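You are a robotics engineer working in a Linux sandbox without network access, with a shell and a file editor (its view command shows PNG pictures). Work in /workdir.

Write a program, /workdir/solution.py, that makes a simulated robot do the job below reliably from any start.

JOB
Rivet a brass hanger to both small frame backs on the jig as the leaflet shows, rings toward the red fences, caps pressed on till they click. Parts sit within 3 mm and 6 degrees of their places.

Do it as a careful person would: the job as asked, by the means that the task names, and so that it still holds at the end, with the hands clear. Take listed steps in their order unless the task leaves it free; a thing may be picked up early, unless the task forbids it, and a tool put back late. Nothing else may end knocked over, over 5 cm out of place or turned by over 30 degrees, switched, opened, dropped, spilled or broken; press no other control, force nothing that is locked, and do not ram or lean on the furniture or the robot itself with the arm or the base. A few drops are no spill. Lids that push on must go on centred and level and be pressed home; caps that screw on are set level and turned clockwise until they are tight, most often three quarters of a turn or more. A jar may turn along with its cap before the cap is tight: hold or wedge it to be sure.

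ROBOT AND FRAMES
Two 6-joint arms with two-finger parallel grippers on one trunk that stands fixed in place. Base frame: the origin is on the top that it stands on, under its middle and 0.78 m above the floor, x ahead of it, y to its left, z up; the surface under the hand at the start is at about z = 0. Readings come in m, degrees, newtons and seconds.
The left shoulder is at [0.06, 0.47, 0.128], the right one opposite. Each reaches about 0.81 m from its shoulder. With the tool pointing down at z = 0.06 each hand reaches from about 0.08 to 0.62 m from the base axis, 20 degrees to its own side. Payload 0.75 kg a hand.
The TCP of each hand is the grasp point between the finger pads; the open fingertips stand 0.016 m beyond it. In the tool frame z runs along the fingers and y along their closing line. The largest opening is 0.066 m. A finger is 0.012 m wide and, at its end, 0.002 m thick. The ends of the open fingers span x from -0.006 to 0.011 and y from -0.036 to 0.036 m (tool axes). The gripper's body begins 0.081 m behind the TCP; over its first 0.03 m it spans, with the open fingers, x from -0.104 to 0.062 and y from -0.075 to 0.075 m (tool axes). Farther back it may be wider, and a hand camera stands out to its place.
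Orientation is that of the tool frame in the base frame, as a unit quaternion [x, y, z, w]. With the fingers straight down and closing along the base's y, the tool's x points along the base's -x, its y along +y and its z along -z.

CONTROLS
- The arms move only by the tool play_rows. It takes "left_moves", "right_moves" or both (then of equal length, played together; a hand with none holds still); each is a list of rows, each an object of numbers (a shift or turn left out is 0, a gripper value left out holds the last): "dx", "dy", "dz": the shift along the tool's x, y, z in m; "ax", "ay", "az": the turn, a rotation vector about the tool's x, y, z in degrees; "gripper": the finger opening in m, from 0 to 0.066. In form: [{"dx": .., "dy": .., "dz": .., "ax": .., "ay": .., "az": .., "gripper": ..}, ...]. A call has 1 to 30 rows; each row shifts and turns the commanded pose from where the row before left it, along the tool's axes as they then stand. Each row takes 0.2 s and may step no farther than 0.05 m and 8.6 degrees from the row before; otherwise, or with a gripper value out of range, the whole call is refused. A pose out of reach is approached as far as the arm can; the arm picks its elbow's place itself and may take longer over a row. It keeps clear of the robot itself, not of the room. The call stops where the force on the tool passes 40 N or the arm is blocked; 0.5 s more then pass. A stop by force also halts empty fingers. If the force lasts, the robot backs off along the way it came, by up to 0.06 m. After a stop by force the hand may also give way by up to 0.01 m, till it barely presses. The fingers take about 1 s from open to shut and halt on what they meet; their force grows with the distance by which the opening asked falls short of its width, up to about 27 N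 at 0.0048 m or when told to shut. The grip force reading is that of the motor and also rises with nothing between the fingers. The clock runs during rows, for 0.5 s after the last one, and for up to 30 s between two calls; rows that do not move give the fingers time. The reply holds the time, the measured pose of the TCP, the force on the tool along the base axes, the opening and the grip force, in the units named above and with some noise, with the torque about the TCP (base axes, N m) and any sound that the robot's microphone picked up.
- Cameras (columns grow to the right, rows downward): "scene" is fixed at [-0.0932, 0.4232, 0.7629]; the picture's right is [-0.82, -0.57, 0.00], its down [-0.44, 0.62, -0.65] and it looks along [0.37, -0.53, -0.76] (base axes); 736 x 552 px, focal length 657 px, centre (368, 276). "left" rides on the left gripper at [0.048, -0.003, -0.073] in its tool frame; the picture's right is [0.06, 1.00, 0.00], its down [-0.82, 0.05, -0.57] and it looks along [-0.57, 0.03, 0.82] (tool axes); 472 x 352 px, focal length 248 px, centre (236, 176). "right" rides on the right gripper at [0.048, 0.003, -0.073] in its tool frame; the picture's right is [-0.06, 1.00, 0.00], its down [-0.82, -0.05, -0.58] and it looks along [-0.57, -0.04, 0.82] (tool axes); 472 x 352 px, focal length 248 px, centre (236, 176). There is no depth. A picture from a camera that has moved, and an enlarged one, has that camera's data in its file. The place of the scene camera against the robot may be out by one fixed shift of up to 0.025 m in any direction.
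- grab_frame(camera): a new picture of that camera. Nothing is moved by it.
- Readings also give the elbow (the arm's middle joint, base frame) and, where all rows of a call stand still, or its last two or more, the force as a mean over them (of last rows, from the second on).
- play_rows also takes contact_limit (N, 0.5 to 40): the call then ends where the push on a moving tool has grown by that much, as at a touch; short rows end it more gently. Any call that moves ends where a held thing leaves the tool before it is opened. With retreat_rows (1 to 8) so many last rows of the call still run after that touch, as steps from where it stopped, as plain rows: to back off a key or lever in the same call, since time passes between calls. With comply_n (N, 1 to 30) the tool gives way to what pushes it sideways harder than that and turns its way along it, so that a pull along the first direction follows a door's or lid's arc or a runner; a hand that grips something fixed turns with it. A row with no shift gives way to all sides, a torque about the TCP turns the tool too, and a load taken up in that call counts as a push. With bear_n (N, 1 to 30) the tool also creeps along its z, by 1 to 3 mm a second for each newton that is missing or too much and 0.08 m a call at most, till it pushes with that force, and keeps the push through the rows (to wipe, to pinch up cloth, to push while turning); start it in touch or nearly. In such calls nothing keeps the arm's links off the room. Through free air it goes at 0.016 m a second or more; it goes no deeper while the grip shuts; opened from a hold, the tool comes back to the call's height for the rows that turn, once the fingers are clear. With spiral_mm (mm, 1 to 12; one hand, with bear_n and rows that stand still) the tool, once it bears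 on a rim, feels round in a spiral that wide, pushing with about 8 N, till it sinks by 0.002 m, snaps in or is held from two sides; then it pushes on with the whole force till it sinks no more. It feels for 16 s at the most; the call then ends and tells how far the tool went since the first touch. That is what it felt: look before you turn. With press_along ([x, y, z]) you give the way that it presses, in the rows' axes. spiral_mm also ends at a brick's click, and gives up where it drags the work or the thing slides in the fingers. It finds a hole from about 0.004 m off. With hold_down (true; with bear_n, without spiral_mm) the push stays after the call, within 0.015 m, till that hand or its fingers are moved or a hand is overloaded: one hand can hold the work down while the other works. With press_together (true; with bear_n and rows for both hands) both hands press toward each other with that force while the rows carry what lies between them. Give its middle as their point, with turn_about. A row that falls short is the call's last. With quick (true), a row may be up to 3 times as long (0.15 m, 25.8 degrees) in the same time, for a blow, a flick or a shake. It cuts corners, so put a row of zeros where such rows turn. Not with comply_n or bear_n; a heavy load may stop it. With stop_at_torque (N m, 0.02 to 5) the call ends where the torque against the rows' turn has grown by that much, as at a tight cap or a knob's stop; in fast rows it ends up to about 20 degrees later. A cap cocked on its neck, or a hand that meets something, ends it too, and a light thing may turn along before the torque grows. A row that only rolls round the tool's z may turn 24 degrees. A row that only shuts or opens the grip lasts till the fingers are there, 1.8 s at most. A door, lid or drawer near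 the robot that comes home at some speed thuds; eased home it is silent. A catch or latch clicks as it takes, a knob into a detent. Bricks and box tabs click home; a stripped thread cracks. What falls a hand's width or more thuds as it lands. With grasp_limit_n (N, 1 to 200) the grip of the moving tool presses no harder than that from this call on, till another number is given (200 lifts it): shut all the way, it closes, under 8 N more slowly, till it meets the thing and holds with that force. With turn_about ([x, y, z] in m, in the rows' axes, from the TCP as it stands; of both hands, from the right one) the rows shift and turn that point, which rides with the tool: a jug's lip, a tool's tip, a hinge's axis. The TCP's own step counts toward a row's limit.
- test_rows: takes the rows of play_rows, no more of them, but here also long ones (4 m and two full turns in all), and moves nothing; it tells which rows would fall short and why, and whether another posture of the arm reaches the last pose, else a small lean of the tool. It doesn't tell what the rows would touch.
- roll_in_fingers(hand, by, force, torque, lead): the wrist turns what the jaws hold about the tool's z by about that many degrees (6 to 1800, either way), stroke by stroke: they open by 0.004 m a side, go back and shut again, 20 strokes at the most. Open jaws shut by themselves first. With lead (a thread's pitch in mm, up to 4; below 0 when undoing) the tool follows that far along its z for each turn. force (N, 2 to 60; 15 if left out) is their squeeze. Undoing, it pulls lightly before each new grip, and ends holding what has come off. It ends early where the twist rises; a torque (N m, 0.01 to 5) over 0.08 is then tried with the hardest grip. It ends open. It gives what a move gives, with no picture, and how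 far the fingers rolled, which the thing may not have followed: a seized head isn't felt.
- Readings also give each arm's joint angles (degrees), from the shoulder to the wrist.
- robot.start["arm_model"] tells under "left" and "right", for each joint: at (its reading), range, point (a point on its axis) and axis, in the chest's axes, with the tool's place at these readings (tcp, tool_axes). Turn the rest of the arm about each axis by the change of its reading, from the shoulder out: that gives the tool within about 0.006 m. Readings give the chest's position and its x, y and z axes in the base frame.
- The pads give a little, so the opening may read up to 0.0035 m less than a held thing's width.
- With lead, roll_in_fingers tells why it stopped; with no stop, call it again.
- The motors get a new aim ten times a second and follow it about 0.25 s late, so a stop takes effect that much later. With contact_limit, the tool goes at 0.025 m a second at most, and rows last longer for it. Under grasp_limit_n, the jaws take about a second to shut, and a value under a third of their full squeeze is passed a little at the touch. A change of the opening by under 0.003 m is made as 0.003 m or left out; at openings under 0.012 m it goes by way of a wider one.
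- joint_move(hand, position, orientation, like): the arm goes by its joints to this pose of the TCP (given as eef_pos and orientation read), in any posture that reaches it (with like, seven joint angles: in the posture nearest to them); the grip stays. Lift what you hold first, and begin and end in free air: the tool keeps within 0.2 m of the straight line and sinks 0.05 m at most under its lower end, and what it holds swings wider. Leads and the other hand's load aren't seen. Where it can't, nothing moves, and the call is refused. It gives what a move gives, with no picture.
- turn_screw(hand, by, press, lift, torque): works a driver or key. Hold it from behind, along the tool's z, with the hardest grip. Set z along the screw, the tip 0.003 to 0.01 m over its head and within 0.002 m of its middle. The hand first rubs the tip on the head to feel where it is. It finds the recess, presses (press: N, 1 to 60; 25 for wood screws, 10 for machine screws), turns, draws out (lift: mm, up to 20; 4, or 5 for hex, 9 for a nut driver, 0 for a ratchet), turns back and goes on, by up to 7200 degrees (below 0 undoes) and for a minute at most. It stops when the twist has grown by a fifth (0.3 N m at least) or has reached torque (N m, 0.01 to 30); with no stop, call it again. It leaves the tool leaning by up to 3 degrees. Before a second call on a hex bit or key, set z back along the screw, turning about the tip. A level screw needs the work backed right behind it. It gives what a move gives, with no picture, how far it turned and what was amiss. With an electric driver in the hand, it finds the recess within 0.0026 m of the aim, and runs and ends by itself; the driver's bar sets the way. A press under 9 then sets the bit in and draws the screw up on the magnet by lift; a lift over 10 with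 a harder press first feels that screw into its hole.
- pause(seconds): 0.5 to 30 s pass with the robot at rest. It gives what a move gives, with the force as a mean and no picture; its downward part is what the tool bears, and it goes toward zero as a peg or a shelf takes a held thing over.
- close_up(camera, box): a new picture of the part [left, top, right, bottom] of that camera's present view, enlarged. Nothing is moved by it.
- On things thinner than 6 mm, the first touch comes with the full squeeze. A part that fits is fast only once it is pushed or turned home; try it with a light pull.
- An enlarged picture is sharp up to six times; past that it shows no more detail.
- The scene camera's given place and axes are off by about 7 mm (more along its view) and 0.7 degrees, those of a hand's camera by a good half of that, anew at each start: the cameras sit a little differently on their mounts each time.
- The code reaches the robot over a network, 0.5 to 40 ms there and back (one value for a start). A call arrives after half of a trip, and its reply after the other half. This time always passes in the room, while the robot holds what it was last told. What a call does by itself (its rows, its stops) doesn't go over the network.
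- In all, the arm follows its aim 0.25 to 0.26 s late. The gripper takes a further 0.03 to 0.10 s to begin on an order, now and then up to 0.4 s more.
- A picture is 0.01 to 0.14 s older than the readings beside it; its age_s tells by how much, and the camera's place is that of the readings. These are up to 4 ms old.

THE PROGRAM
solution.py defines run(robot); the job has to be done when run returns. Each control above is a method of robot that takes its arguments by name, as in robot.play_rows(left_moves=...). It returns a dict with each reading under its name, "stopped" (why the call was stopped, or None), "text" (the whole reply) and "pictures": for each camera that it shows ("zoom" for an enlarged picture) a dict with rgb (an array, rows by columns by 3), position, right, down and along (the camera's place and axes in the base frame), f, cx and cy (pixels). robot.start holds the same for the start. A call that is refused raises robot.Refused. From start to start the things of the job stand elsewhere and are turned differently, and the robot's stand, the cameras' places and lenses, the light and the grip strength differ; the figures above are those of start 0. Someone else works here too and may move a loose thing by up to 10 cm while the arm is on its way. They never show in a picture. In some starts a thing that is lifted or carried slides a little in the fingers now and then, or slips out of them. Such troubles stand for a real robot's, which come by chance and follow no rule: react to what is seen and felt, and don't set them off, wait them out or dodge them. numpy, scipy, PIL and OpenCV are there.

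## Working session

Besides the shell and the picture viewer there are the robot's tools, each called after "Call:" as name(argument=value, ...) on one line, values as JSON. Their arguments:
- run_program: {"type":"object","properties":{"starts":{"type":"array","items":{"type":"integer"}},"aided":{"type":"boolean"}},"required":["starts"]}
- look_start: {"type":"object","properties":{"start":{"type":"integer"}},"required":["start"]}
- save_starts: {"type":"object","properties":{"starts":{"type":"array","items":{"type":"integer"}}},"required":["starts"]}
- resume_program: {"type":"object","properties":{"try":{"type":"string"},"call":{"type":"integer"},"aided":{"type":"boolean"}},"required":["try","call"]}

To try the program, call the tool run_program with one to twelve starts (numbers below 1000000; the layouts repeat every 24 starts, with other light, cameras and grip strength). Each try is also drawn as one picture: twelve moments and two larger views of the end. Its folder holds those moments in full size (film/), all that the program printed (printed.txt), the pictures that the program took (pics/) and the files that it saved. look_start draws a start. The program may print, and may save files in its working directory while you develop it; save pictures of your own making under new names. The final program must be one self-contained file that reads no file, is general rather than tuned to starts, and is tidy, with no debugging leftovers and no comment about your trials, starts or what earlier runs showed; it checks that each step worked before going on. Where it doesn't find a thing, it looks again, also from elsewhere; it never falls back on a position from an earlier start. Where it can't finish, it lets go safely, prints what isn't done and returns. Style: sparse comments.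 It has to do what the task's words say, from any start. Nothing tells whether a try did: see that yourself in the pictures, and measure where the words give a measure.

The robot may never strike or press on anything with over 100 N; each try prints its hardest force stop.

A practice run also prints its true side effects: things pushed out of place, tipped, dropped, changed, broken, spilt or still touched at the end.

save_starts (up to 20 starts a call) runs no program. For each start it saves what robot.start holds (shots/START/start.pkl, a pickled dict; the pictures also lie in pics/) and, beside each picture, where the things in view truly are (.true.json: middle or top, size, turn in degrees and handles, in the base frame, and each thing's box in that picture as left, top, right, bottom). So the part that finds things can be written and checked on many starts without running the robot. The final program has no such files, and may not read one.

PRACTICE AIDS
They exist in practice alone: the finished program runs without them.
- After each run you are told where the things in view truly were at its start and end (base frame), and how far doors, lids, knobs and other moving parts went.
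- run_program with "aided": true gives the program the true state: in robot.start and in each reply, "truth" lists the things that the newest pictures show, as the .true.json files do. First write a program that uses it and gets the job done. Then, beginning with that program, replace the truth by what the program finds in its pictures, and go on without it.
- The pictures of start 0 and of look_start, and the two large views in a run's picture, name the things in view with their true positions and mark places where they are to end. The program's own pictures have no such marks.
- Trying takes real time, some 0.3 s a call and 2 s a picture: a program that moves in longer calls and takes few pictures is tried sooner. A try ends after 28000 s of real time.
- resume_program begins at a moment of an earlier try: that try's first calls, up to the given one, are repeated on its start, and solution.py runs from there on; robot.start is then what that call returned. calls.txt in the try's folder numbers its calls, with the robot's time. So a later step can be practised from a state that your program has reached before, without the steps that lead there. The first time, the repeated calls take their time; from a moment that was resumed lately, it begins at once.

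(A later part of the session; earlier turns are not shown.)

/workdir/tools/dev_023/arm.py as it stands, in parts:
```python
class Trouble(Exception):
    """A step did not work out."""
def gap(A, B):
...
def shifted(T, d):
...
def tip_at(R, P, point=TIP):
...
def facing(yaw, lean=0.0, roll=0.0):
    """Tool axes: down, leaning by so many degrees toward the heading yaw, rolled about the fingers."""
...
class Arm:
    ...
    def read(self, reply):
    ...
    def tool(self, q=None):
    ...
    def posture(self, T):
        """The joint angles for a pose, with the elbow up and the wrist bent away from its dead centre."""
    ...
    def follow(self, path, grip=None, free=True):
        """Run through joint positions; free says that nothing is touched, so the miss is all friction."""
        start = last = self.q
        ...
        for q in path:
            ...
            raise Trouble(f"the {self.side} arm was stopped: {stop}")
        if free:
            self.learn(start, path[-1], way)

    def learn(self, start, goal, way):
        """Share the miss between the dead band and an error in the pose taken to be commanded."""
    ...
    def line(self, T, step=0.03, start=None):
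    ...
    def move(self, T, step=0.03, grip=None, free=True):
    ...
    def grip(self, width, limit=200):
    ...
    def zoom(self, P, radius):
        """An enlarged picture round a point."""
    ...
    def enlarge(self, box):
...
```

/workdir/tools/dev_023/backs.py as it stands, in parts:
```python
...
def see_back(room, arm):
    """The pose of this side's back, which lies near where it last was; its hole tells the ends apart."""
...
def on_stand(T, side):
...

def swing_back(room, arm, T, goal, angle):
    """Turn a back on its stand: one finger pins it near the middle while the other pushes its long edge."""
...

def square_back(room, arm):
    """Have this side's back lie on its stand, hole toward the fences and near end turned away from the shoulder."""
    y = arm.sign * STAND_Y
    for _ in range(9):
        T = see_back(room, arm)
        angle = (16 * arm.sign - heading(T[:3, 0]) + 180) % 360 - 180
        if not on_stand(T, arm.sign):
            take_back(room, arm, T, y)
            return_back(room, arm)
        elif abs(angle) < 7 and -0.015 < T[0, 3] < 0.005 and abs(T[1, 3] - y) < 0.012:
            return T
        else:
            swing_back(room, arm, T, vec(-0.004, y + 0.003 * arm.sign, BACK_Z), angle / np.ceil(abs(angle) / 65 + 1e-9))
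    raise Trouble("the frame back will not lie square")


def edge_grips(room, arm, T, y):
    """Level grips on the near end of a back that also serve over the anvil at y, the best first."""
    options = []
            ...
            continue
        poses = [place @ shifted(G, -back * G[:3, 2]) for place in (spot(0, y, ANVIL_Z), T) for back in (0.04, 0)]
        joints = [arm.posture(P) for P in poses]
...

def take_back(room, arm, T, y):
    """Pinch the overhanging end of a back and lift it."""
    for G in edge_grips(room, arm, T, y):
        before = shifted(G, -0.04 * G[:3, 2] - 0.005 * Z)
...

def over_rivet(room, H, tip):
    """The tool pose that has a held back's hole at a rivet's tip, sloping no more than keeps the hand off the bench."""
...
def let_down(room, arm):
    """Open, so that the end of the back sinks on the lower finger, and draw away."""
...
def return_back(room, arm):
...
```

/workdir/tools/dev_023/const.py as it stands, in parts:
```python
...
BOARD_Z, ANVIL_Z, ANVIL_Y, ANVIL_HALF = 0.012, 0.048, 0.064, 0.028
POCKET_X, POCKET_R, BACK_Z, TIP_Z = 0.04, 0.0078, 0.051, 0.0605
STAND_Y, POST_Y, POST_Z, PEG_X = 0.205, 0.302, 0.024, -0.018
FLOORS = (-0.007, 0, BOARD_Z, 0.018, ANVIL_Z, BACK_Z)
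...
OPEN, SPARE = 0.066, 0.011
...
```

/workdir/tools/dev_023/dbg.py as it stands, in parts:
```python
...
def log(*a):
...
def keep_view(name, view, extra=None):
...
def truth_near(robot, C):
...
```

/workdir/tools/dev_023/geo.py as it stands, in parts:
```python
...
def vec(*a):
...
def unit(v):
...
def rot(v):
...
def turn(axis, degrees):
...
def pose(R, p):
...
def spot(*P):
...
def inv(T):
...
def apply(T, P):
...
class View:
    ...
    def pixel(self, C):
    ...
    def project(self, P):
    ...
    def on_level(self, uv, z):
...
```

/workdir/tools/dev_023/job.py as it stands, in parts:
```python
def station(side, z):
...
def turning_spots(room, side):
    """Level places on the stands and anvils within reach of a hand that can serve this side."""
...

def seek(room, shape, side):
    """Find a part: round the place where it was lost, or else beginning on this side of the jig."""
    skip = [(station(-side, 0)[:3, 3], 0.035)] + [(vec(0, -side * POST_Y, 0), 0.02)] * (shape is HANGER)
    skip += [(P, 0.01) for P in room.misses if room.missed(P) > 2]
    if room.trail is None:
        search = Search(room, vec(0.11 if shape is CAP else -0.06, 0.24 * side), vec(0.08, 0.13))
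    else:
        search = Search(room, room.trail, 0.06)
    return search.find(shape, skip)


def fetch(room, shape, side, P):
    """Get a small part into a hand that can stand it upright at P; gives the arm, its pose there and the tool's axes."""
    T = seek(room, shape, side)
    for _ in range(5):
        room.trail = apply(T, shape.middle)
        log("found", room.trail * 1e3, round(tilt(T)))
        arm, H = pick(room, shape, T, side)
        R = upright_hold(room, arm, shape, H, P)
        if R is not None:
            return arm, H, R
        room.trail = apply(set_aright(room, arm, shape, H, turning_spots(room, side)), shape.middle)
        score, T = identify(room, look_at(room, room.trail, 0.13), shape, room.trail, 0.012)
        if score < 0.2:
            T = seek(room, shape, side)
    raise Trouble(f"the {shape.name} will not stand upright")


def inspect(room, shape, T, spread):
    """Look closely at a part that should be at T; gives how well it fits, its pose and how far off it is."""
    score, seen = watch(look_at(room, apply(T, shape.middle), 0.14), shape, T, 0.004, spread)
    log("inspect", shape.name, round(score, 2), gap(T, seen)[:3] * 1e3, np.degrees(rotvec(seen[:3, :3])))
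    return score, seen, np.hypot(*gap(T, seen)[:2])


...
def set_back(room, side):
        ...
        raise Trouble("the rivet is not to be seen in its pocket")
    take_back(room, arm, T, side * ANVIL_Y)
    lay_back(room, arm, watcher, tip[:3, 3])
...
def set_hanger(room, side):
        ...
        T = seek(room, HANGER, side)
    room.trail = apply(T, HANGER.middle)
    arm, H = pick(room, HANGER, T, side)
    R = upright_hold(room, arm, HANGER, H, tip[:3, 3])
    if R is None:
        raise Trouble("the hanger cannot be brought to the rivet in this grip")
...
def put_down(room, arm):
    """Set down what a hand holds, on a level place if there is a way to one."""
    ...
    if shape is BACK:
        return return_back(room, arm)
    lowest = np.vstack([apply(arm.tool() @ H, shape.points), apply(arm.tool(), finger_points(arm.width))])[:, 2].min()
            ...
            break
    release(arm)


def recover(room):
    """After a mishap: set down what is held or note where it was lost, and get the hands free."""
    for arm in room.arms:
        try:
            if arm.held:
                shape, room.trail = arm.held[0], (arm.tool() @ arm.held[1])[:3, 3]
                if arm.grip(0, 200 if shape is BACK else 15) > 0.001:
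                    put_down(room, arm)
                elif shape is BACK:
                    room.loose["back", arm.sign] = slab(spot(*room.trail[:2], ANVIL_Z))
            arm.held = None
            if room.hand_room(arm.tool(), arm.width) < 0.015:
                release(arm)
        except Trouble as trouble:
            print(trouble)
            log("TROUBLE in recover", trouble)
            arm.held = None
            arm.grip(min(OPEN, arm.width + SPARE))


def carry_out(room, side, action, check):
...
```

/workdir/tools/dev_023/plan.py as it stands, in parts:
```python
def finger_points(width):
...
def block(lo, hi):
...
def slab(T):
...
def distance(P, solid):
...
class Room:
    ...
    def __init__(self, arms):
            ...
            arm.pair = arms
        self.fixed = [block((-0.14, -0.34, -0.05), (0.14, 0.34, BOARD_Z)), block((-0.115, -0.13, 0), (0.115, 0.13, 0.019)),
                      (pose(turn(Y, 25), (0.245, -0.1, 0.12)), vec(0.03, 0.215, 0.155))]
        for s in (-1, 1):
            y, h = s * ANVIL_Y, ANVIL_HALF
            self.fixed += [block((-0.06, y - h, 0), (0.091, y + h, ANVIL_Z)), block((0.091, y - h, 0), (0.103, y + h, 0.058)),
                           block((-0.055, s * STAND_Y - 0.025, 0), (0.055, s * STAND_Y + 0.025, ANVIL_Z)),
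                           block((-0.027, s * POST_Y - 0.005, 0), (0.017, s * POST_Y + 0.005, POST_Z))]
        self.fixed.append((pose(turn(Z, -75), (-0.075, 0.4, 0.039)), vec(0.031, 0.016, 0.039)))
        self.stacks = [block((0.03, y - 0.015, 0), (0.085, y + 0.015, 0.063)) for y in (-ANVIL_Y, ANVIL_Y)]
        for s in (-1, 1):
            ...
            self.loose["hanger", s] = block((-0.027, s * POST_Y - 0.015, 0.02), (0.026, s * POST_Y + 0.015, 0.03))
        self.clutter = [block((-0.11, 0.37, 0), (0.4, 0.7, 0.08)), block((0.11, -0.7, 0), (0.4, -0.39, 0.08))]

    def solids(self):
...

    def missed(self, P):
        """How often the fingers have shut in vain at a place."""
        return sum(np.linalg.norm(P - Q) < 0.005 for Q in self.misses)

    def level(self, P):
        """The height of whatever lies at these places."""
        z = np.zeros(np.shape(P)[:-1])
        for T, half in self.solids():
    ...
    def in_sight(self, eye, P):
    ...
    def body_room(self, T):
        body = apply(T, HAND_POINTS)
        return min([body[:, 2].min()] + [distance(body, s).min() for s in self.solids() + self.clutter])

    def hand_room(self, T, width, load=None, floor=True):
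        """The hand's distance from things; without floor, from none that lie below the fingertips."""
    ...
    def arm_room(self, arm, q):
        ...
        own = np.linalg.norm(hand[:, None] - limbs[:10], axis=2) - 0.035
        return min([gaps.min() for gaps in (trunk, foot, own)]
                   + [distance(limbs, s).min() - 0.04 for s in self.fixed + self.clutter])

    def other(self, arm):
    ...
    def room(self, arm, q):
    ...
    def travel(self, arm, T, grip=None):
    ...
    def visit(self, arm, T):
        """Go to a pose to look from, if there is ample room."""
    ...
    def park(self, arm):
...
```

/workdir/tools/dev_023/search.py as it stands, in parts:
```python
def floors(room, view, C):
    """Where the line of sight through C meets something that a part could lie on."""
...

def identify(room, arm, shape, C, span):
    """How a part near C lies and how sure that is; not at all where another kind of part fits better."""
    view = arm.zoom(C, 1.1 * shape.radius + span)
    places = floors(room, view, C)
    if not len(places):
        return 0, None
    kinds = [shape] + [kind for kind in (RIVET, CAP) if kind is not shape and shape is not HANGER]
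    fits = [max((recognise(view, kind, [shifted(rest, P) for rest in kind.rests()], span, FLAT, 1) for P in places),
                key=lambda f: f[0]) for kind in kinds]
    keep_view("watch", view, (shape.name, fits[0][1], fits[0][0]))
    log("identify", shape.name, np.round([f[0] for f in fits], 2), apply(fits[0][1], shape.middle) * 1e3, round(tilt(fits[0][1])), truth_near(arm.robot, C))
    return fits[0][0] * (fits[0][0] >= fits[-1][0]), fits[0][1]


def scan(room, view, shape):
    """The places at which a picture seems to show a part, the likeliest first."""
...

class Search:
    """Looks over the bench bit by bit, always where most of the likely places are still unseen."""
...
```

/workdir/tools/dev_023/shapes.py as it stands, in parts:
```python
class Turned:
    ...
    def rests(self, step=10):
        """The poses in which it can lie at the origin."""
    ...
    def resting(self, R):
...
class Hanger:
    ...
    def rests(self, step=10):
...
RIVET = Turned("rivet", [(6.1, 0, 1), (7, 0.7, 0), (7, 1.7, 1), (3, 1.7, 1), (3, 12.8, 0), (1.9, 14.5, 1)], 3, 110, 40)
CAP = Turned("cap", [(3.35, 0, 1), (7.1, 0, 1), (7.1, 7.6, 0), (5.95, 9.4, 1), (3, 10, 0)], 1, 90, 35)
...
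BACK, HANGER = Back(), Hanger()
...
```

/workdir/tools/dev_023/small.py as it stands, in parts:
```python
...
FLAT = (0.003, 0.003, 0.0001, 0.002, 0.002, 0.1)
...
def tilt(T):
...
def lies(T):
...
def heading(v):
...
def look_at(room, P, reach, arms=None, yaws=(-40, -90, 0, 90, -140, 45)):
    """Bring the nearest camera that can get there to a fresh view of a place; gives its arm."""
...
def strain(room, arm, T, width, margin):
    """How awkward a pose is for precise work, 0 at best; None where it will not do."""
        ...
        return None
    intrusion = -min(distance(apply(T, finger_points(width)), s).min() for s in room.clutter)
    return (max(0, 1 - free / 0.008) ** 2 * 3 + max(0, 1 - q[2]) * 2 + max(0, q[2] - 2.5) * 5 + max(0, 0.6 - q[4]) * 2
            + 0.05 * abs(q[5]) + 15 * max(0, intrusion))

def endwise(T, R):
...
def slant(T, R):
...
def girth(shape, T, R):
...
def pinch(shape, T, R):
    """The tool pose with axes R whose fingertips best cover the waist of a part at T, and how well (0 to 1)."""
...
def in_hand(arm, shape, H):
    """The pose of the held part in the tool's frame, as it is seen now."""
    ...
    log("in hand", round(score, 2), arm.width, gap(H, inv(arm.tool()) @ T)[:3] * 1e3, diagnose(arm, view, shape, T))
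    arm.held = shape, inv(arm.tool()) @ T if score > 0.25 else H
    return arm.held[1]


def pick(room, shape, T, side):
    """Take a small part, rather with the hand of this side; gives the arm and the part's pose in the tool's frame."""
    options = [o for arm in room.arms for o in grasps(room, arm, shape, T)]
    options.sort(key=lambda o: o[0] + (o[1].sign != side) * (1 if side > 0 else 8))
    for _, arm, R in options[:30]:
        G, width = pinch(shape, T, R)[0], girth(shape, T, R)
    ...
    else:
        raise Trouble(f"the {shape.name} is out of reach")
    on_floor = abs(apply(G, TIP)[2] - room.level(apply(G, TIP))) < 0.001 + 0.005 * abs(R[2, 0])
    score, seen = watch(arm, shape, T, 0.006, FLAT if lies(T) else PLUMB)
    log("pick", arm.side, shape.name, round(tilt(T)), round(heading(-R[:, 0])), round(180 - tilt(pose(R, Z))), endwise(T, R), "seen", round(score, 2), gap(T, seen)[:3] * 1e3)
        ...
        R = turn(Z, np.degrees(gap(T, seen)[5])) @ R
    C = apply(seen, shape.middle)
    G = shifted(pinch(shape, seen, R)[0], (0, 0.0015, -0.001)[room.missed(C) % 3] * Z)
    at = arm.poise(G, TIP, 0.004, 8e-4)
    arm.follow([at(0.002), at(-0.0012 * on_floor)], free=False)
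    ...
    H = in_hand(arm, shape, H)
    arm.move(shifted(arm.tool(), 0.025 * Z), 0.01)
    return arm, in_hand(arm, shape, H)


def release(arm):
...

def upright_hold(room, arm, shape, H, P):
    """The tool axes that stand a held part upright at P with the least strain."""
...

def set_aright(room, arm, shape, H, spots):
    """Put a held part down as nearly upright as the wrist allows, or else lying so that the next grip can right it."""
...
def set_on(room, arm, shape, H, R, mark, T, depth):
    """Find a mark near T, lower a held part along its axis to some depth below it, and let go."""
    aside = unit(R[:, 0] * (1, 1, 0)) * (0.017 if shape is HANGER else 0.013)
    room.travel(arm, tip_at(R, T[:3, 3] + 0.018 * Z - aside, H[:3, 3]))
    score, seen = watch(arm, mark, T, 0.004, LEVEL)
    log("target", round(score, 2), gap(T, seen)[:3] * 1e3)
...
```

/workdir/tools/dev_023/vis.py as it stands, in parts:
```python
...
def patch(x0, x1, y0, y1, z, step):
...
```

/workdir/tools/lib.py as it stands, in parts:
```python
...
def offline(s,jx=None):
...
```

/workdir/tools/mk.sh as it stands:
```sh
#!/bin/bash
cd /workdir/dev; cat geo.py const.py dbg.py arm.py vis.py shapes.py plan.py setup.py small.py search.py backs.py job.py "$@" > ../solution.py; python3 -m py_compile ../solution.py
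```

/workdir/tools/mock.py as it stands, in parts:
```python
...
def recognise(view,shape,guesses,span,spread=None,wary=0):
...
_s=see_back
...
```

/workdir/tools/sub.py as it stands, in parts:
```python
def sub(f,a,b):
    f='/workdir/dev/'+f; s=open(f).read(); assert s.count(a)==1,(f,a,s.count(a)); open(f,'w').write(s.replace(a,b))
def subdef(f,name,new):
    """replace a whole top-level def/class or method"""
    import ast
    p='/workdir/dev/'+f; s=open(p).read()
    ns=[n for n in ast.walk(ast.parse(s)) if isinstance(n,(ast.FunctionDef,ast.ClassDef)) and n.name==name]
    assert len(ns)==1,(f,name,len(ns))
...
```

```bash
cd /workdir; python3 - <<'E'
exec(open('/workdir/tools/sub.py').read())
s=open('dev/plan.py').read()
a=s.index('        self.fixed = [block((-0.14'); b=s.index('        for s in (-1, 1):\n            y, h')
s=s[:a]+'''        self.fixed = [
            block((-0.5, -0.8, -0.05), (0.062, 0.8, 0)), block((0, -0.8, -0.05), (0.16, 0.209, 0)),  # paving
            block((0, -0.8, -0.05), (0.5, 0.15, 0)),
            block((-0.14, -0.34, -0.05), (0.14, 0.34, BOARD_Z)), block((-0.115, -0.13, 0), (0.115, 0.13, 0.019)),  # board, jig
            (pose(turn(Y, 25), (0.245, -0.1, 0.12)), vec(0.03, 0.215, 0.155)),  # leaflet
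            (pose(turn(Z, -75), (-0.075, 0.4, 0.039)), vec(0.031, 0.016, 0.039)),  # stamp
            (pose(turn(Z, 26), (0.2, -0.46, 0.038)), vec(0.09, 0.095, 0.038)),  # caddy
            block((-0.1, -0.9, 0), (0.18, -0.6, 0.16)), block((-0.125, 0.49, 0), (0.35, 0.7, 0.035))]  # boards, ink pad, rubble
'''+s[b:]
open('dev/plan.py','w').write(s)
sub('plan.py','''        self.fixed.append((pose(turn(Z, -75), (-0.075, 0.4, 0.039)), vec(0.031, 0.016, 0.039)))
''','')
sub('plan.py','''        self.clutter = [block((-0.11, 0.37, 0), (0.4, 0.7, 0.08)), block((0.11, -0.7, 0), (0.4, -0.39, 0.08))]
''','')
sub('plan.py','''    def missed(self, P):
        """How often the fingers have shut in vain at a place."""
        return sum(np.linalg.norm(P - Q) < 0.005 for Q in self.misses)
''','''    def missed(self, P):
        """The closing lines along which the fingers have tried in vain at a place."""
        return [line for Q, line in self.misses if np.linalg.norm(P - Q) < 0.005]
''')
sub('plan.py','z = np.zeros(np.shape(P)[:-1])','z = np.full(np.shape(P)[:-1], FLOORS[0])')
sub('plan.py','for s in self.solids() + self.clutter])','for s in self.solids()])')
sub('plan.py','''        return min([gaps.min() for gaps in (trunk, foot, own)]
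                   + [distance(limbs, s).min() - 0.04 for s in self.fixed + self.clutter])''','''        return min([gaps.min() for gaps in (trunk, foot, own)] + [distance(limbs, s).min() - 0.04 for s in self.fixed])''')
sub('small.py','''    intrusion = -min(distance(apply(T, finger_points(width)), s).min() for s in room.clutter)
    return (max(0, 1 - free / 0.008) ** 2 * 3 + max(0, 1 - q[2]) * 2 + max(0, q[2] - 2.5) * 5 + max(0, 0.6 - q[4]) * 2
            + 0.05 * abs(q[5]) + 15 * max(0, intrusion))''','''    return (max(0, 1 - free / 0.008) ** 2 * 3 + max(0, 1 - q[2]) * 2 + max(0, q[2] - 2.5) * 5 + max(0, 0.6 - q[4]) * 2
            + 0.05 * abs(q[5]))''')
sub('arm.py','''        if free:
            self.learn(start, path[-1], way)
''','''        if free and self.force[2] > 15:
            self.doubt[:, 0, 0] += np.radians(1) ** 2
            raise Trouble(f"the {self.side} hand has come down on something")
        if free:
            self.learn(start, path[-1], way)
''')
s=open('dev/small.py').read()
a=s.index('def upright_hold(room, arm, shape, H, P):'); b=s.index('def set_aright')
open('dev/small.py','w').write(s[:a]+s[b:])
subdef('small.py','grasps','''def beside(shape, H, R, P):
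    """The tool pose from which the camera sees P past the held part."""
    return tip_at(R, P + 0.018 * Z - unit(R[:, 0] * (1, 1, 0)) * (0.017 if shape is HANGER else 0.013), H[:3, 3])


def upright_hold(room, arm, shape, H, P, width):
    """The least strain with which a held part can be stood upright at P, and the tool's axes for it or None."""
    level = rot(np.cross(H[:3, 2], Z) * np.radians(tilt(H)) / max(1e-9, np.hypot(*H[:2, 2])))
    holds = [H[:3, :3].T] if shape is HANGER else [turn(Z, yaw) @ level for yaw in range(0, 360, 15)]
    options = [(strain(room, arm, tip_at(R, P, H[:3, 3]), width + SPARE, 0.0003), R) for R in holds
               if R[2, 2] < -0.6 and arm.posture(beside(shape, H, R, P)) is not None]
    return min((o for o in options if o[0] is not None), key=lambda o: o[0], default=(4, None))


def grasps(room, arm, shape, T, P):
    """Ways to take a part that is bound for P, with their cost; if it isn't upright, so that the wrist can right it."""
    if shape is HANGER:
        ways = itertools.product([heading(T[:3, 0])], range(-20, 21, 10))
    elif lies(T):
        ways = itertools.product(heading(T[:3, 2]) + vec(0, 180, -15, 15, 165, 195, 90, -90), range(-45, 46, 5))
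    else:
        ways = itertools.product(range(0, 360, 15), (-45, -35, -25, -12, 0, 12, 25, 35, 45))
    C, onward = apply(T, shape.middle), {}
    for R in itertools.starmap(facing, ways):
        (G, cover), width = pinch(shape, T, R), girth(shape, T, R)
        eye = (shifted(G, 0.01 * Z) @ arm.mount)[:3, 3]
        cost = strain(room, arm, G, width + SPARE, 0.0015) if cover > 0.15 and room.in_sight(eye, C[None])[0] else None
        if cost is not None:
            H = inv(G) @ T
            lean = tuple(np.round(H[:3, 2], 1))
            if lean not in onward:
                onward[lean] = upright_hold(room, arm, shape, H, P, width)[0]
            cost += onward[lean] + 3 * sum(abs(line @ R[:, 1]) > 0.85 for line in room.missed(C))
            yield cost + slant(T, R) / 30 + max(0, 0.5 - cover) * 4 + 8 * abs(R[:, 1] @ T[:3, 2]), arm, R
''')
sub('small.py','''    aside = unit(R[:, 0] * (1, 1, 0)) * (0.017 if shape is HANGER else 0.013)
    room.travel(arm, tip_at(R, T[:3, 3] + 0.018 * Z - aside, H[:3, 3]))
''','''    room.travel(arm, beside(shape, H, R, T[:3, 3]))
''')
sub('small.py','''def pick(room, shape, T, side):
    """Take a small part, rather with the hand of this side; gives the arm and the part's pose in the tool's frame."""
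    options = [o for arm in room.arms for o in grasps(room, arm, shape, T)]
    options.sort(key=lambda o: o[0] + (o[1].sign != side) * (1 if side > 0 else 8))
''','''def pick(room, shape, T, P):
    """Take a small part, rather with the hand on the side of its goal P; gives the arm and the part's pose in it."""
    options = [o for arm in room.arms for o in grasps(room, arm, shape, T, P)]
    options.sort(key=lambda o: o[0] + (o[1].sign * P[1] < 0) * (1 if P[1] > 0 else 5))
    C = room.trail = apply(T, shape.middle)
    higher = (0, 0.0015, -0.001)[len(room.missed(C)) % 3]
''')
sub('small.py','''    else:
        raise Trouble(f"the {shape.name} is out of reach")
''','''    else:
        room.misses.append((C, np.zeros(3)))
        raise Trouble(f"the {shape.name} is out of reach")
    room.misses.append((C, R[:, 1]))
''')
sub('small.py','''    C = apply(seen, shape.middle)
    G = shifted(pinch(shape, seen, R)[0], (0, 0.0015, -0.001)[room.missed(C) % 3] * Z)
''','''    G = shifted(pinch(shape, seen, R)[0], higher * Z)
''')
sub('small.py','''        release(arm)
        room.misses.append(C)
''','''        release(arm)
''')
sub('small.py','''    arm.move(shifted(arm.tool(), 0.025 * Z), 0.01)
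    return arm, in_hand(arm, shape, H)''','''    arm.move(shifted(arm.tool(), 0.025 * Z), 0.01)
    room.misses.pop()
    return arm, in_hand(arm, shape, H)''')
sub('small.py','''    arm.held = shape, inv(arm.tool()) @ T if score > 0.25 else H
    return arm.held[1]''','''    seen = inv(arm.tool()) @ T
    arm.held = shape, seen if score > 0.25 and abs(gap(H, seen)[1]) < 0.002 else H
    return arm.held[1]''')

# ---- search
subdef('search.py','floors','''def floors(room, view, C, slack):
    """Where the line of sight through C meets something that a part could lie on, or passes it within slack."""
    P = np.array([view.on_level(view.project(C), z + 0.006) - 0.006 * Z for z in FLOORS])
    return P[np.any(np.abs(room.level(P[:, None] + slack * vec(X, Y, -X, -Y)) - P[:, 2:]) < 0.002, 1)]
''')
subdef('search.py','identify','''def identify(room, arm, shape, C, span):
    """How a part near C lies and how sure that is; not at all where another kind of part fits better."""
    view = arm.zoom(C, 1.1 * shape.radius + span)

    def fit(kind, slack):
        return max((recognise(view, kind, [shifted(rest, P) for rest in kind.rests()], span + slack / 3, FLAT, 1)
                    for P in floors(room, view, C, slack)), key=lambda f: f[0], default=(0, None))

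    score, T = fit(shape, 0.004)
    rival = fit(CAP if shape is RIVET else RIVET, 0.012)[0] if score > 0.15 and shape is not HANGER else 0
    if T is not None: keep_view("watch", view, (shape.name, T, score)); log("identify", shape.name, np.round([score, rival], 2), apply(T, shape.middle) * 1e3, round(tilt(T)), truth_near(arm.robot, C))
    return score * (score >= rival), T
''')
s=open('dev/search.py').read()
a=s.index('class Search:')
s=s[:a]+'''def bell(P, middle, spread):
    return np.exp(-0.5 * (((P[..., :2] - middle[:2]) / spread) ** 2).sum(-1))


class Search:
    """Looks over the bench bit by bit, always where most of the likely places are still unseen."""

    def __init__(self, room, likely):
        self.room, self.likely, self.tried = room, likely, set()
        P = patch(-0.26, 0.24, -0.48, 0.48, 0, 0.015)
        P[:, 2] = room.level(P) + 0.005
        self.cells = P[P[:, 2] < 0.07]
        self.weight = likely(self.cells)

    def covered(self, arm, T, sight):
        u, v = (arm.lens.pixel(apply(inv(T @ arm.mount), self.cells)) / arm.lens.size).T
        return sight & (np.abs(u - 0.5) < 0.47) & (v > 0.04) & (v < np.where(np.abs(u - 0.5) < 0.13, 0.46, 0.31))

    def advance(self):
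        """Go to the next place to look from; gives the arm that is there, or None when little is left to see."""
        options = []
        for eye in patch(-0.2, 0.16, -0.4, 0.4, 0.25, 0.06):
            sight = (np.linalg.norm((self.cells - eye)[:, :2], axis=1) < 0.2) & self.room.in_sight(eye, self.cells)
            for arm, yaw, lean in itertools.product(self.room.arms, range(0, 360, 45), (-10, 10)):
                key, T = (arm.side, *eye, yaw, lean), tip_at(facing(yaw, lean), eye, arm.mount[:3, 3])
                if key not in self.tried and arm.sign * eye[1] > -0.02:
                    options.append((self.weight @ self.covered(arm, T, sight), key, arm, T, sight))
        for gain, key, arm, T, sight in sorted(options, key=lambda o: -o[0]):
            self.tried.add(key)
            if gain > 1 and self.room.visit(arm, T):
                self.weight[self.covered(arm, arm.tool(), sight)] *= 0.08
                return arm
        return None

    def confirm(self, shape, C):
        """The pose of the part near C as seen from close by, or None."""
        for reach in (0.13, 0.18):
            try:
                score, T = identify(self.room, look_at(self.room, C, reach), shape, C, 0.008)
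            except Trouble:
                continue
            if score > 0.25:
                return T
        return None

    def find(self, shape, skip):
        """The pose of a part, other than one at the places to skip (middle and radius), or None."""
        for k, arm in enumerate(iter(self.advance, None)):
            log("survey", arm.side, (arm.tool() @ arm.mount)[:3, 3] * 1e3, round(heading(-arm.tool()[:3, 0])))
            w, h = arm.lens.size * 0.53
            views = [arm.enlarge((x, 0, x + w, h)) for x in (0, arm.lens.size[0] - w)]
            places = sorted((p for view in views for p in scan(self.room, view, shape)), key=lambda p: -p[0])
            places = [C for _, C in places if self.likely(C) > 0.02 and all(np.hypot(*(C - P)[:2]) > r for P, r in skip)]
            fits = []
            for C in places[:7]:
                fits.append(identify(self.room, arm, shape, C, 0.005))
                if fits[-1][0] > 0.33:
                    break
            score, T = max(fits, key=lambda f: f[0], default=(0, None))
            if score > max(0.17, 0.22 - 0.02 * k):
                C = apply(T, shape.middle)
                closer = self.confirm(shape, C)
                if closer is not None or score > 0.4:
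                    return T if closer is None else closer
                skip = skip + [(C, 0.004)]
        return None
'''
open('dev/search.py','w').write(s)

# ---- backs
sub('backs.py','''def swing_back(''','''def stand_place(side):
    """How a back lies ready on its stand: hole toward the fences, near end turned away from the shoulder."""
    return pose(turn(Z, 16 * side), (-0.004, side * (STAND_Y + 0.003), ANVIL_Z))


def swing_back(''')
subdef('backs.py','square_back','''def square_back(room, arm):
    """Have this side's back lie ready on its stand; gives its pose."""
    place = stand_place(arm.sign)
    for _ in range(9):
        T = see_back(room, arm)
        angle = heading(T[:3, :3].T @ place[:3, 0])
        if not on_stand(T, arm.sign):
            take_back(room, arm, T, place)
            put_back(room, arm, place)
        elif abs(angle) < 7 and np.abs(gap(place, T)[:2]).max() < 0.011:
            return T
        else:
            swing_back(room, arm, T, apply(place, BACK.middle), angle / np.ceil(abs(angle) / 65 + 1e-9))
    raise Trouble("the frame back will not lie square")
''')
sub('backs.py','''def edge_grips(room, arm, T, y):
    """Level grips on the near end of a back that also serve over the anvil at y, the best first."""''','''def edge_grips(room, arm, T, goal):
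    """Level grips on the near end of a back that also serve at its goal, the best first."""''')
sub('backs.py','for place in (spot(0, y, ANVIL_Z), T) for','for place in (goal, T) for')
sub('backs.py','''def take_back(room, arm, T, y):''','''def take_back(room, arm, T, goal):''')
sub('backs.py','in edge_grips(room, arm, T, y):','in edge_grips(room, arm, T, goal):')
subdef('backs.py','over_rivet','''def over_rivet(room, H, tip, yaw=0):
    """The tool pose that has a held back's hole at a rivet's tip, sloping no more than keeps the hand off the bench."""
    for slope in np.arange(6, 20, 0.5):
        R = turn(Z, yaw) @ turn(Y, slope)
        lowest = tip_at(R, tip * (1, 1, 0) + ANVIL_Z * Z, vec(POCKET_X, 0, 0.05 * np.radians(-slope)))
        if room.body_room(lowest @ inv(H)) > 0.008:
            break
    return tip_at(R, tip, BACK.hole) @ inv(H)
''')
subdef('backs.py','return_back','''def put_back(room, arm, place):
    G = over_rivet(room, arm.held[1], apply(place, BACK.hole) + 0.008 * Z, heading(place[:3, 0]))
    room.travel(arm, shifted(G, 0.018 * Z))
    arm.follow(arm.line(G, 0.006), free=False)
    let_down(room, arm)


def uncover(room, side):
    """Lay this side's back on its empty anvil, so as to get at what is under it."""
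    arm, place = room.arms[side < 0], spot(-0.007, side * ANVIL_Y, ANVIL_Z)
    if on_stand(room.loose["back", side][0], side):
        room.park(room.other(arm))
        take_back(room, arm, square_back(room, arm), place)
        put_back(room, arm, place)
''')

# ---- job
subdef('job.py','seek','''def seek(room, shape, side):
    """Find a part: on this side of the jig and round where it was lost, then under the back, then anywhere."""
    home, trail = vec(0.11 if shape is CAP else -0.06, 0.24 * side), vec(9, 9) if room.trail is None else room.trail
    taken = [(station(-side, 0)[:3, 3], 0.035)] + [(vec(0, -side * POST_Y, 0), 0.02)] * (shape is HANGER)
    barren = [(P, 0.01) for P, _ in room.misses if len(room.missed(P)) > 2]
    near = lambda P: (bell(P, home, (0.08, 0.13)) + 0.05) * (P[..., 1] * side > -0.05) + 20 * bell(P, trail, 0.06)
    T = Search(room, near).find(shape, taken + barren)
    if T is None:
        if shape is RIVET:
            uncover(room, side)
        T = Search(room, lambda P: 0.08 + 5 * bell(P, vec(0, side * STAND_Y), 0.06)).find(shape, taken)
    if T is None:
        raise Trouble(f"no {shape.name} is to be found")
    return T
''')
subdef('job.py','fetch','''def fetch(room, shape, side, P):
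    """Get a small part into a hand that can stand it upright at P; gives the arm, its pose there and the tool's axes."""
    T = seek(room, shape, side)
    for _ in range(6):
        C = apply(T, shape.middle)
        log("found", C * 1e3, round(tilt(T)))
        overhang = distance(vec(*C[:2], ANVIL_Z), room.loose["back", side]) < (0.04 if room.missed(C) else 0.004)
        if shape is RIVET and overhang and C[2] < ANVIL_Z:
            uncover(room, side)
        arm, H = pick(room, shape, T, P)
        if shape is RIVET and not on_stand(room.loose["back", side][0], side):
            room.trail = set_aright(room, arm, shape, H, [vec(-0.07, side * 0.305, BOARD_Z)])
            square_back(room, room.arms[side < 0])
        else:
            R = upright_hold(room, arm, shape, H, P, arm.width)[1]
            if R is not None:
                return arm, H, R
            room.trail = set_aright(room, arm, shape, H, turning_spots(room, side))
        score, T = identify(room, look_at(room, room.trail, 0.13), shape, room.trail, 0.012)
        if score < 0.2:
            T = seek(room, shape, side)
    raise Trouble(f"the {shape.name} will not stand upright")
''')
sub('small.py','''    release(arm)
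    return rest
''','''    release(arm)
    return apply(rest, shape.middle)
''')
sub('job.py','''    take_back(room, arm, T, side * ANVIL_Y)''','''    take_back(room, arm, T, spot(0, side * ANVIL_Y, ANVIL_Z))''')
sub('job.py','''    room.trail = apply(T, HANGER.middle)
    arm, H = pick(room, HANGER, T, side)
    R = upright_hold(room, arm, HANGER, H, tip[:3, 3])
''','''    arm, H = pick(room, HANGER, T, tip[:3, 3])
    R = upright_hold(room, arm, HANGER, H, tip[:3, 3], arm.width)[1]
''')
sub('job.py','return return_back(room, arm)','return put_back(room, arm, stand_place(arm.sign))')
subdef('job.py','recover','''def recover(room):
    """After a mishap: set down what is held or note where it was lost, and get the hands free."""
    for arm in room.arms:
        shape, H = arm.held or (None, None)
        try:
            if shape:
                room.trail = (arm.tool() @ H)[:3, 3]
                if arm.grip(0, 200 if shape is BACK else 15) > 0.001:
                    put_down(room, arm)
            arm.held = None
            if room.hand_room(arm.tool(), arm.width) < 0.015:
                release(arm)
        except Trouble as trouble:
            print(trouble)
            log("TROUBLE in recover", trouble)
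            arm.held = None
            arm.grip(min(OPEN, arm.width + SPARE))
        if shape is BACK:
            room.loose.setdefault(("back", arm.sign), slab(spot(*room.trail[:2], ANVIL_Z)))
''')
E
tools/mk.sh; cat tools/mock.py | head -80
```

```text
"""Smoke test: perfect arms, vision returns what is expected."""
import sys,os,pickle,json,glob,time
os.makedirs('/tmp/mock',exist_ok=True); os.chdir('/tmp/mock')
exec(compile(open('/workdir/solution.py').read(),'/workdir/solution.py','exec'))
st=int(sys.argv[1]); JX=0.335 if st in(7,9,12,19) else 0.285
class Mock:
    class Refused(Exception): pass
    def __init__(s):
        s.start=pickle.load(open(f'/workdir/shots/{st}/start.pkl','rb')); s.state=dict(s.start); s.k={};s.q={}
        things={}
        for f in glob.glob(f'/workdir/shots/{st}/pics/*.true.json'):
            d=json.load(open(f))
            for o in (d if isinstance(d,list) else d['things']): things[o['name'],tuple(o['centre'])]=o
        s.start['truth']=s.state['truth']=list(things.values())
        for side in ('left','right'):
            a=Arm(s,side); s.k[side]=a.kin; s.q[side]=a.q
    def play_rows(s,**k):
        for side in s.k:
            rows=k.get(side+'_moves')
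            if not rows: continue
            assert len(rows)<=30
            kin=s.k[side]; T=kin.forward(s.q[side])
            for r in rows:
                T=T@nudge(np.r_[[r.get(n,0) for n in('dx','dy','dz')],np.radians([r.get(n,0) for n in('ax','ay','az')])])
                s.q[side]=kin.inverse(T,s.q[side])
                if 'gripper' in r:
                    assert 0<=r['gripper']<=.066
                    s.state[side+'_gripper_width']=r['gripper'] or G[0]-0.001
            j=np.zeros(7); j[kin.used]=np.degrees(s.q[side])
            s.state.update({side+'_joint angles':j,side+'_eef_pos':T[:3,3],side+'_orientation':Rotation.from_matrix(T[:3,:3]).as_quat()})
        return dict(s.state,stopped=None,text='',heard='snap' if CL[0] else None)
    def test_rows(s,**k): return dict(text='every row is in reach')
    def pause(s,**k): return dict(s.state,stopped=None,text='')
    def grab_frame(s,camera): return s.start
    def close_up(s,camera,box): return dict(pictures=dict(zoom=s.start['pictures'][camera]))
G=[0]; CL=[0]; HEAD={1:0,-1:180}
_g=girth
def girth(*a): G[0]=_g(*a); return G[0]
_t=take_back
def take_back(*a): G[0]=0.003; return _t(*a)
_p=Arm.press
def press(s,*a): CL[0]=1; r=_p(s,*a); CL[0]=0; return r
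Arm.press=press
def recognise(view,shape,guesses,span,spread=None,wary=0):
    up=[T for T in guesses if T[2,2]>.99]
    return 0.8,(up or guesses)[len(up)//2 if shape is BACK else 0]
fit_outline=lambda arm,view,T:(0.9,T)
sight_jig=lambda *a:True
diagnose=lambda *a:''
USED=[]
def seek(room,shape,side):
    jig=vec(JX,-0.06,0); l=[o for o in TR if o['name']=={'rivet':'press rivet','cap':'rivet cap'}[shape.name] and o['centre'] not in USED]
    o=max(l,key=lambda o:side*o['centre'][1]) if l else dict(centre=jig+(-0.1 if shape is RIVET else 0.11,side*0.27,0.019),tilt=0,yaw=0)
    USED.append(list(o['centre'])); P=o['centre']-jig; P[2]=0.012 if P[2]>0.012 else 0 if P[2]>0.003 else -0.007
    return shifted(shape.resting(turn(Z,o['yaw'])@turn(Y,0 if o['tilt']<20 else 180 if o['tilt']>160 else shape.lying)),P)
_s=see_back
def see_back(room,arm): _s(room,arm); T=pose(turn(Z,HEAD[arm.sign]),(0,arm.sign*STAND_Y,ANVIL_Z)); room.loose['back',arm.sign]=slab(T); return T
_w=swing_back
def swing_back(room,arm,T,goal,angle): _w(room,arm,T,goal,angle); HEAD[arm.sign]+=angle
def prepare(room):
    for a in room.arms: a.base=pose(np.eye(3),(-JX,0.06,0)); a.band*=0.01; a.learn=lambda *a:None
    for a in room.arms: room.park(a)
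    return room
keep=keep_view=lambda *a:None
if len(sys.argv)>2: exec(open(sys.argv[2]).read())
t=time.time(); M=Mock(); TR=M.start['truth']; run(M); print('time',time.time()-t)
```

```bash
cd /workdir; export OMP_NUM_THREADS=1; cat > /tmp/g1.py <<'E'
import os; os.environ['MODS']='geo const arm vis shapes plan small backs search'
exec(open('/workdir/tools/lib.py').read())
import time
for s,C in ((20,(0.0705,0.368,-0.007)),(3,(0.169,0.184,-0.007)),(8,(0.1485,0.212,0))):
    room=offline(s)
    for sg in (1,-1): room.loose['back',sg]=slab(spot(0,sg*ANVIL_Y,ANVIL_Z)); del room.loose['hanger',sg]
    for yaw in (range(0,360,45) if s!=8 else [0]):
        T=shifted(CAP.resting(turn(Z,yaw)@turn(Y,90*(s!=8))),C); t=time.time()
        o=sorted(grasps(room,room.arms[0],CAP,T,vec(0.04,0.064,0.0545)),key=lambda o:o[0])
        print(s,yaw,len(o),[(round(c,1),round(heading(-R[:,0])),round(180-tilt(pose(R,Z))),'E'*int(endwise(T,R))) for c,a,R in o[:5]],round(time.time()-t,1))
E
python3 /tmp/g1.py
cat > /tmp/unc.py <<'E'
_seek=seek; ONCE=[]
def seek(room,shape,side):
    if shape is RIVET and side not in ONCE:
        ONCE.append(side); uncover(room,side); return shifted(RIVET.resting(np.eye(3)),(-0.05,side*0.24,BOARD_Z))
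    return _seek(room,shape,side)
def see_back(room,arm):
    _s(room,arm)
    P=POS.get(arm.sign)
    T=pose(turn(Z,HEAD[arm.sign]),(0,arm.sign*STAND_Y,ANVIL_Z)) if P is None else P
    room.loose['back',arm.sign]=slab(T); return T
POS={}
_pb=put_back
def put_back(room,arm,place): _pb(room,arm,place); POS[arm.sign]=place
E
sed -i 's/    up=\[T for T in guesses if T\[2,2\]>.99\]/    up=[T for T in guesses if T[2,2]>.99]/' tools/mock.py
python3 tools/mock.py 7 /tmp/unc.py; grep -v "poise\|in hand\|^.* at \[" /tmp/mock/log.txt | cut -c1-170 | head -50
```

```text
20 0 0 [] 0.4
20 45 0 [] 0.4
20 90 8 [(np.float64(16.2), 0, 10, 'E'), (np.float64(16.3), 0, 5, 'E'), (np.float64(16.3), 180, 10, 'E'), (np.float64(16.4), 180, 5, 'E'), (np.float64(16.5), 0, 15, 'E')] 0.4
20 135 0 [] 0.4
20 180 23 [(np.float64(8.0), 0, 15, ''), (np.float64(8.1), 0, 10, ''), (np.float64(8.1), 180, 15, ''), (np.float64(8.2), 180, 10, ''), (np.float64(8.2), 0, 5, '')] 0.5
20 225 0 [] 0.4
20 270 8 [(np.float64(16.2), 0, 10, 'E'), (np.float64(16.3), 0, 5, 'E'), (np.float64(16.3), -180, 10, 'E'), (np.float64(16.4), -180, 5, 'E'), (np.float64(16.5), 0, 15, 'E')] 0.4
20 315 0 [] 0.4
3 0 1 [(np.float64(8.9), 180, 5, '')] 0.4
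3 45 0 [] 0.4
3 90 14 [(np.float64(16.0), 0, 5, 'E'), (np.float64(16.1), 0, 10, 'E'), (np.float64(16.1), 180, 5, 'E'), (np.float64(16.1), 180, 10, 'E'), (np.float64(16.3), 0, 15, 'E')] 0.4
3 135 0 [] 0.4
3 180 15 [(np.float64(7.7), 0, 30, ''), (np.float64(7.7), 0, 35, ''), (np.float64(7.7), 180, 30, ''), (np.float64(7.8), 0, 10, ''), (np.float64(7.8), 0, 15, '')] 0.4
3 225 0 [] 0.4
3 270 14 [(np.float64(16.0), 0, 5, 'E'), (np.float64(16.1), 0, 10, 'E'), (np.float64(16.1), -180, 5, 'E'), (np.float64(16.1), -180, 10, 'E'), (np.float64(16.3), 0, 15, 'E')] 0.4
3 315 0 [] 0.4
8 0 1 [(np.float64(6.3), 180, 0, '')] 0.5
time 49.40058660507202
[4] ----- set_rivet -1
[9] back 0.8 [0.8 0.8] [ -20.   -198.33   48.  ] 88.0
[13] turned 55 [-0.   -0.01  0.01] [-0.6 -0.1 -0.1]
[19] back 0.8 [0.8 0.8] [ -20.   -198.33   48.  ] 88.0
[24] turned 55 [-0.01 -0.    0.02] [-0.6 -0.1 -0.1]
[31] back 0.8 [0.8 0.8] [ -20.   -198.33   48.  ] 88.0
[36] turned 55 [-0.01 -0.    0.02] [-0.6 -0.1 -0.1]
[42] back 0.8 [0.8 0.8] [ -20.   -198.33   48.  ] 88.0
[47] in [ 0.   -0.01  0.02] [0. 0. 0.] [  89.79   23.22  135.79  -72.84   89.02 -110.22] [-70.   0.  26.]
[55] found [ -50.   -240.     19.25] 0
[59] pick right rivet 0 90 25 False seen 0.8 [0. 0. 0.]
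[71] aright 5 [-0.07 -0.3   0.01] [-0.02 -0.01 -0.03]
[79] back 0.8 [0.8 0.8] [-27.05 -57.32  48.  ] 88.0
[84] in [ 0.01 -0.01  0.02] [0. 0. 0.] [  92.69   28.87  121.92  -84.28   85.18 -119.34] [-70.  -0.  26.]
[98] back 0.8 [0.8 0.8] [ -24.05 -201.31   48.  ] 88.0
[101] identify rivet [0.8 0.8] [ -69.74 -304.81   19.25] 0 -
[101] found [ -69.74 -304.81   19.25] 0
[104] pick right rivet 0 45 12 False seen 0.8 [0. 0. 0.]
[114] target 0.8 [0. 0. 0.]
[119] down [ 0.   -0.   -3.03] 0.0 [-0.6 -0.1 -0.1]
[124] inspect rivet 0.8 [0. 0. 0.] [0. 0. 0.]
[124] ----- set_rivet 1
[131] back 0.8 [0.8 0.8] [-20.   211.67  48.  ] 88.0
[135] turned 16 [0.   0.01 0.03] [ 0.  -0.7  0. ]
[141] back 0.8 [0.8 0.8] [-20.   211.67  48.  ] 88.0
[146] in [ 0.   -0.01 -0.02] [ 0.  0. -0.] [  92.51   22.96  136.54  -93.66   81.14 -110.65] [-70.  32.  26.]
[154] found [-50.   240.    19.25] 0
[158] pick left rivet 0 -90 25 False seen 0.8 [0. 0. 0.]
[169] aright 5 [-0.07  0.3   0.01] [-0.01  0.02 -0.04]
[177] back 0.8 [0.8 0.8] [-27.03  70.66  48.  ] 88.0
[182] in [ 0.01 -0.01 -0.03] [ 0. -0. -0.] [  89.12   28.6   122.6  -109.81   71.58 -117.2 ] [-70.  32.  26.]
[196] back 0.8 [0.8 0.8] [-24.03 214.65  48.  ] 88.0
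[199] identify rivet [0.8 0.8] [-69.74 304.81  19.25] 0 -
[199] found [-69.74 304.81  19.25] 0
[202] pick left rivet 0 -45 12 False seen 0.8 [0. 0. 0.]
[212] target 0.8 [0. 0. 0.]
[217] down [ 0.    0.   -3.03] 0.0 [ 0.  -0.7  0. ]
[222] inspect rivet 0.8 [0. 0. 0.] [0. 0. 0.]
[222] ----- set_back 1
[227] back 0.8 [0.8 0.8] [-24.   214.67  48.  ] 88.0
[233] tip 0.8 [40.  64.  60.5]
[238] in [ 0.   -0.01 -0.02] [ 0.  0. -0.] [  93.37   22.74  137.14  -92.91   81.46 -110.29] [-70.  32.  26.]
[243] held 0.8 0.9 [0. 0. 0.] [0.01 8.   0.  ] hole [39.81 64.02 78.45]
[245] held 0.8 0.9 [0. 0. 0.] [ 0.  8. -0.] hole [39.8  63.99 71.48]
[250] down [-0.21 -0.   -2.02] stub 0.8 [0. 0. 0.] hole 0.8 [-0.21 -0.   -2.02]
[260] inspect back 0.8 [0. 0. 0.] [0. 0. 0.] 0.8 [40.  64.  60.5]
[260] ----- set_back -1
[267] back 0.8 [0.8 0.8] [ -24.   -201.33   48.  ] 88.0
[273] tip 0.8 [ 40.  -64.   60.5]
[278] in [ 0.   -0.01  0.02] [0. 0. 0.] [  90.62   22.98  136.42  -72.07   89.18 -109.76] [-70.  -0.  26.]
```

```bash
cd /workdir; export OMP_NUM_THREADS=1; python3 - <<'E'
exec(open('/workdir/tools/sub.py').read())
subdef('small.py','grasps','''def grasps(room, arm, shape, T, P, spare, aside):
    """Ways to take a part that is bound for P, with their cost; if it isn't upright, so that the wrist can right it."""
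    if shape is HANGER:
        ways = itertools.product([heading(T[:3, 0])], range(-20, 21, 10))
    elif lies(T):
        ways = itertools.product(heading(T[:3, 2]) + vec(0, 180, -15, 15, 165, 195, 90, -90), range(-45, 46, 5))
    else:
        ways = itertools.product(range(0, 360, 15), (-45, -35, -25, -12, 0, 12, 25, 35, 45))
    C, onward = apply(T, shape.middle), {}
    for R in itertools.starmap(facing, ways):
        (G, cover), width, shift = pinch(shape, T, R), girth(shape, T, R), aside * np.cross(R[:, 1], Z)
        eye = (shifted(G, 0.01 * Z) @ arm.mount)[:3, 3]
        fit = cover > 0.15 and room.in_sight(eye, C[None])[0]
        cost = strain(room, arm, shifted(G, shift), width + spare, spare / 8) if fit else None
        if cost is not None:
            H = inv(G) @ T
            lean = tuple(np.round(H[:3, 2], 1))
            if lean not in onward:
                onward[lean] = upright_hold(room, arm, shape, H, P, width)[0]
            cost += onward[lean] + 3 * sum(abs(line @ R[:, 1]) > 0.85 for line in room.missed(C))
            cost += slant(T, R) / 30 + max(0, 0.5 - cover) * 4 + 8 * abs(R[:, 1] @ T[:3, 2])
            yield cost + 300 * (SPARE - spare) + 400 * abs(aside), arm, R, shift, spare
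''')
E
cat > /tmp/g2.py <<'E'
import os; os.environ['MODS']='geo const arm vis shapes plan small backs search'
exec(open('/workdir/tools/lib.py').read())
import time
room=offline(20)
for sg in (1,-1): room.loose['back',sg]=slab(spot(0,sg*ANVIL_Y,ANVIL_Z)); del room.loose['hanger',sg]
upright_hold=lambda *a:(0,None)
def best(shape,T):
    out=''
    for sp,asd in ((SPARE,0),(0.005,0),(0.005,0.0025),(0.005,-0.0025)):
        out+='%3d'%len(list(grasps(room,room.arms[0],shape,T,vec(0.04,0.064,0.0545),sp,asd)))
    return out
for name,shape,tl,wall,n,z in (('capL',CAP,90,vec(0.062,0.368,0),X,-0.007),('capLb',CAP,90,vec(0.14,0.3,0),X,-0.007),('capU',CAP,0,vec(0.14,0.19,0),X,0),('rivL',RIVET,110,vec(0,0.34,0),Y,0),('rivL2',RIVET,110,vec(-0.14,0.2,0),-X,0),('rivU',RIVET,0,vec(-0.14,0.2,0),-X,0)):
    for g in (0.0003,0.003):
        row=[]
        for yaw in (range(0,360,30) if tl else [0]):
            T=shape.resting(turn(Z,yaw)@turn(Y,tl)); d=(apply(T,shape.points)@n).min()
            row.append(best(shape,shifted(T,wall+z*Z+(g-d)*n)))
        print(name,g,'|'.join(row),flush=True)
E
time python3 /tmp/g2.py
```

```text
capL 0.0003   0  0  1  0|  0  0  0  0|  0  0  0  0|  7 12 17 12|  0  0  0  0|  0  0  5  2|  0  1 17 12|  0  0  7  7|  0  0  0  0|  7 12 18 13|  0  0  0  0|  0  0  0  0
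capL 0.003   0  1 17 12|  0  2 16 16|  0  0  8  0| 26 29 22 19|  0  2 15 16|  0  8 15  7| 19 29 46 35|  0 18 25 25|  0  0 10  0| 28 31 25 21|  0  2 15 16|  0  0 13  6
capLb 0.0003   0  0  0  0|  0  0  0  0|  0  0  0  0|  0  0  7  7|  0  0  0  0|  0  0  0  0|  0  0  5  5|  0  0  0  0|  0  0  0  0|  0  0  7  7|  0  0  0  0|  0  0  0  0
capLb 0.003   0  0  6  6|  0  0  6  6|  0  0  2  0| 12 14 11 12|  0  0  3  3|  0  2  6  6|  6 10 17 17|  0  2  7  7|  0  0  2  0| 12 14 11 12|  0  0  3  3|  0  0  6  6
capU 0.0003   0  3  2  3
capU 0.003   3  5 10 12
rivL 0.0003   0  2  8  9|  0 14 17 17| 26 36 34 34| 26 26 26 26|  9 13 11 11|  0  2  4  1|  0  2  8  9|  0  0  0  0|  0  8  6 10| 12 12  6  8|  0  2  1  1|  0  0  0  0
rivL 0.003   9 17 16 15| 10 38 39 40| 36 36 36 36| 26 26 26 26| 10 12 14 14|  1  5 10 14|  9 17 14 12|  0  0  0  0|  8 19 15 18| 12 12 12 12|  2  2  2  2|  0  0  0  0
rivL2 0.0003  29 29 19 20|  0  9  4  7|  0  0  0  0|  0  2 12 13|  0 14 17 17| 28 38 36 36| 38 38 38 38| 21 28 24 26|  0  7  7 12|  0  2 12 13|  0  0  0  0|  0 10 10 10
rivL2 0.003  29 29 29 28|  8 11  9 13|  0  0  0  0| 17 25 17 18| 10 32 33 36| 38 38 38 38| 38 38 37 38| 27 27 26 28|  6 26 31 33| 17 25 20 19|  0  0  0  0| 10 24 20 20
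rivU 0.0003   0  3  9 11
rivU 0.003  14 26 38 44
real	2m57.159s
user	2m47.229s
sys	0m9.815s
```

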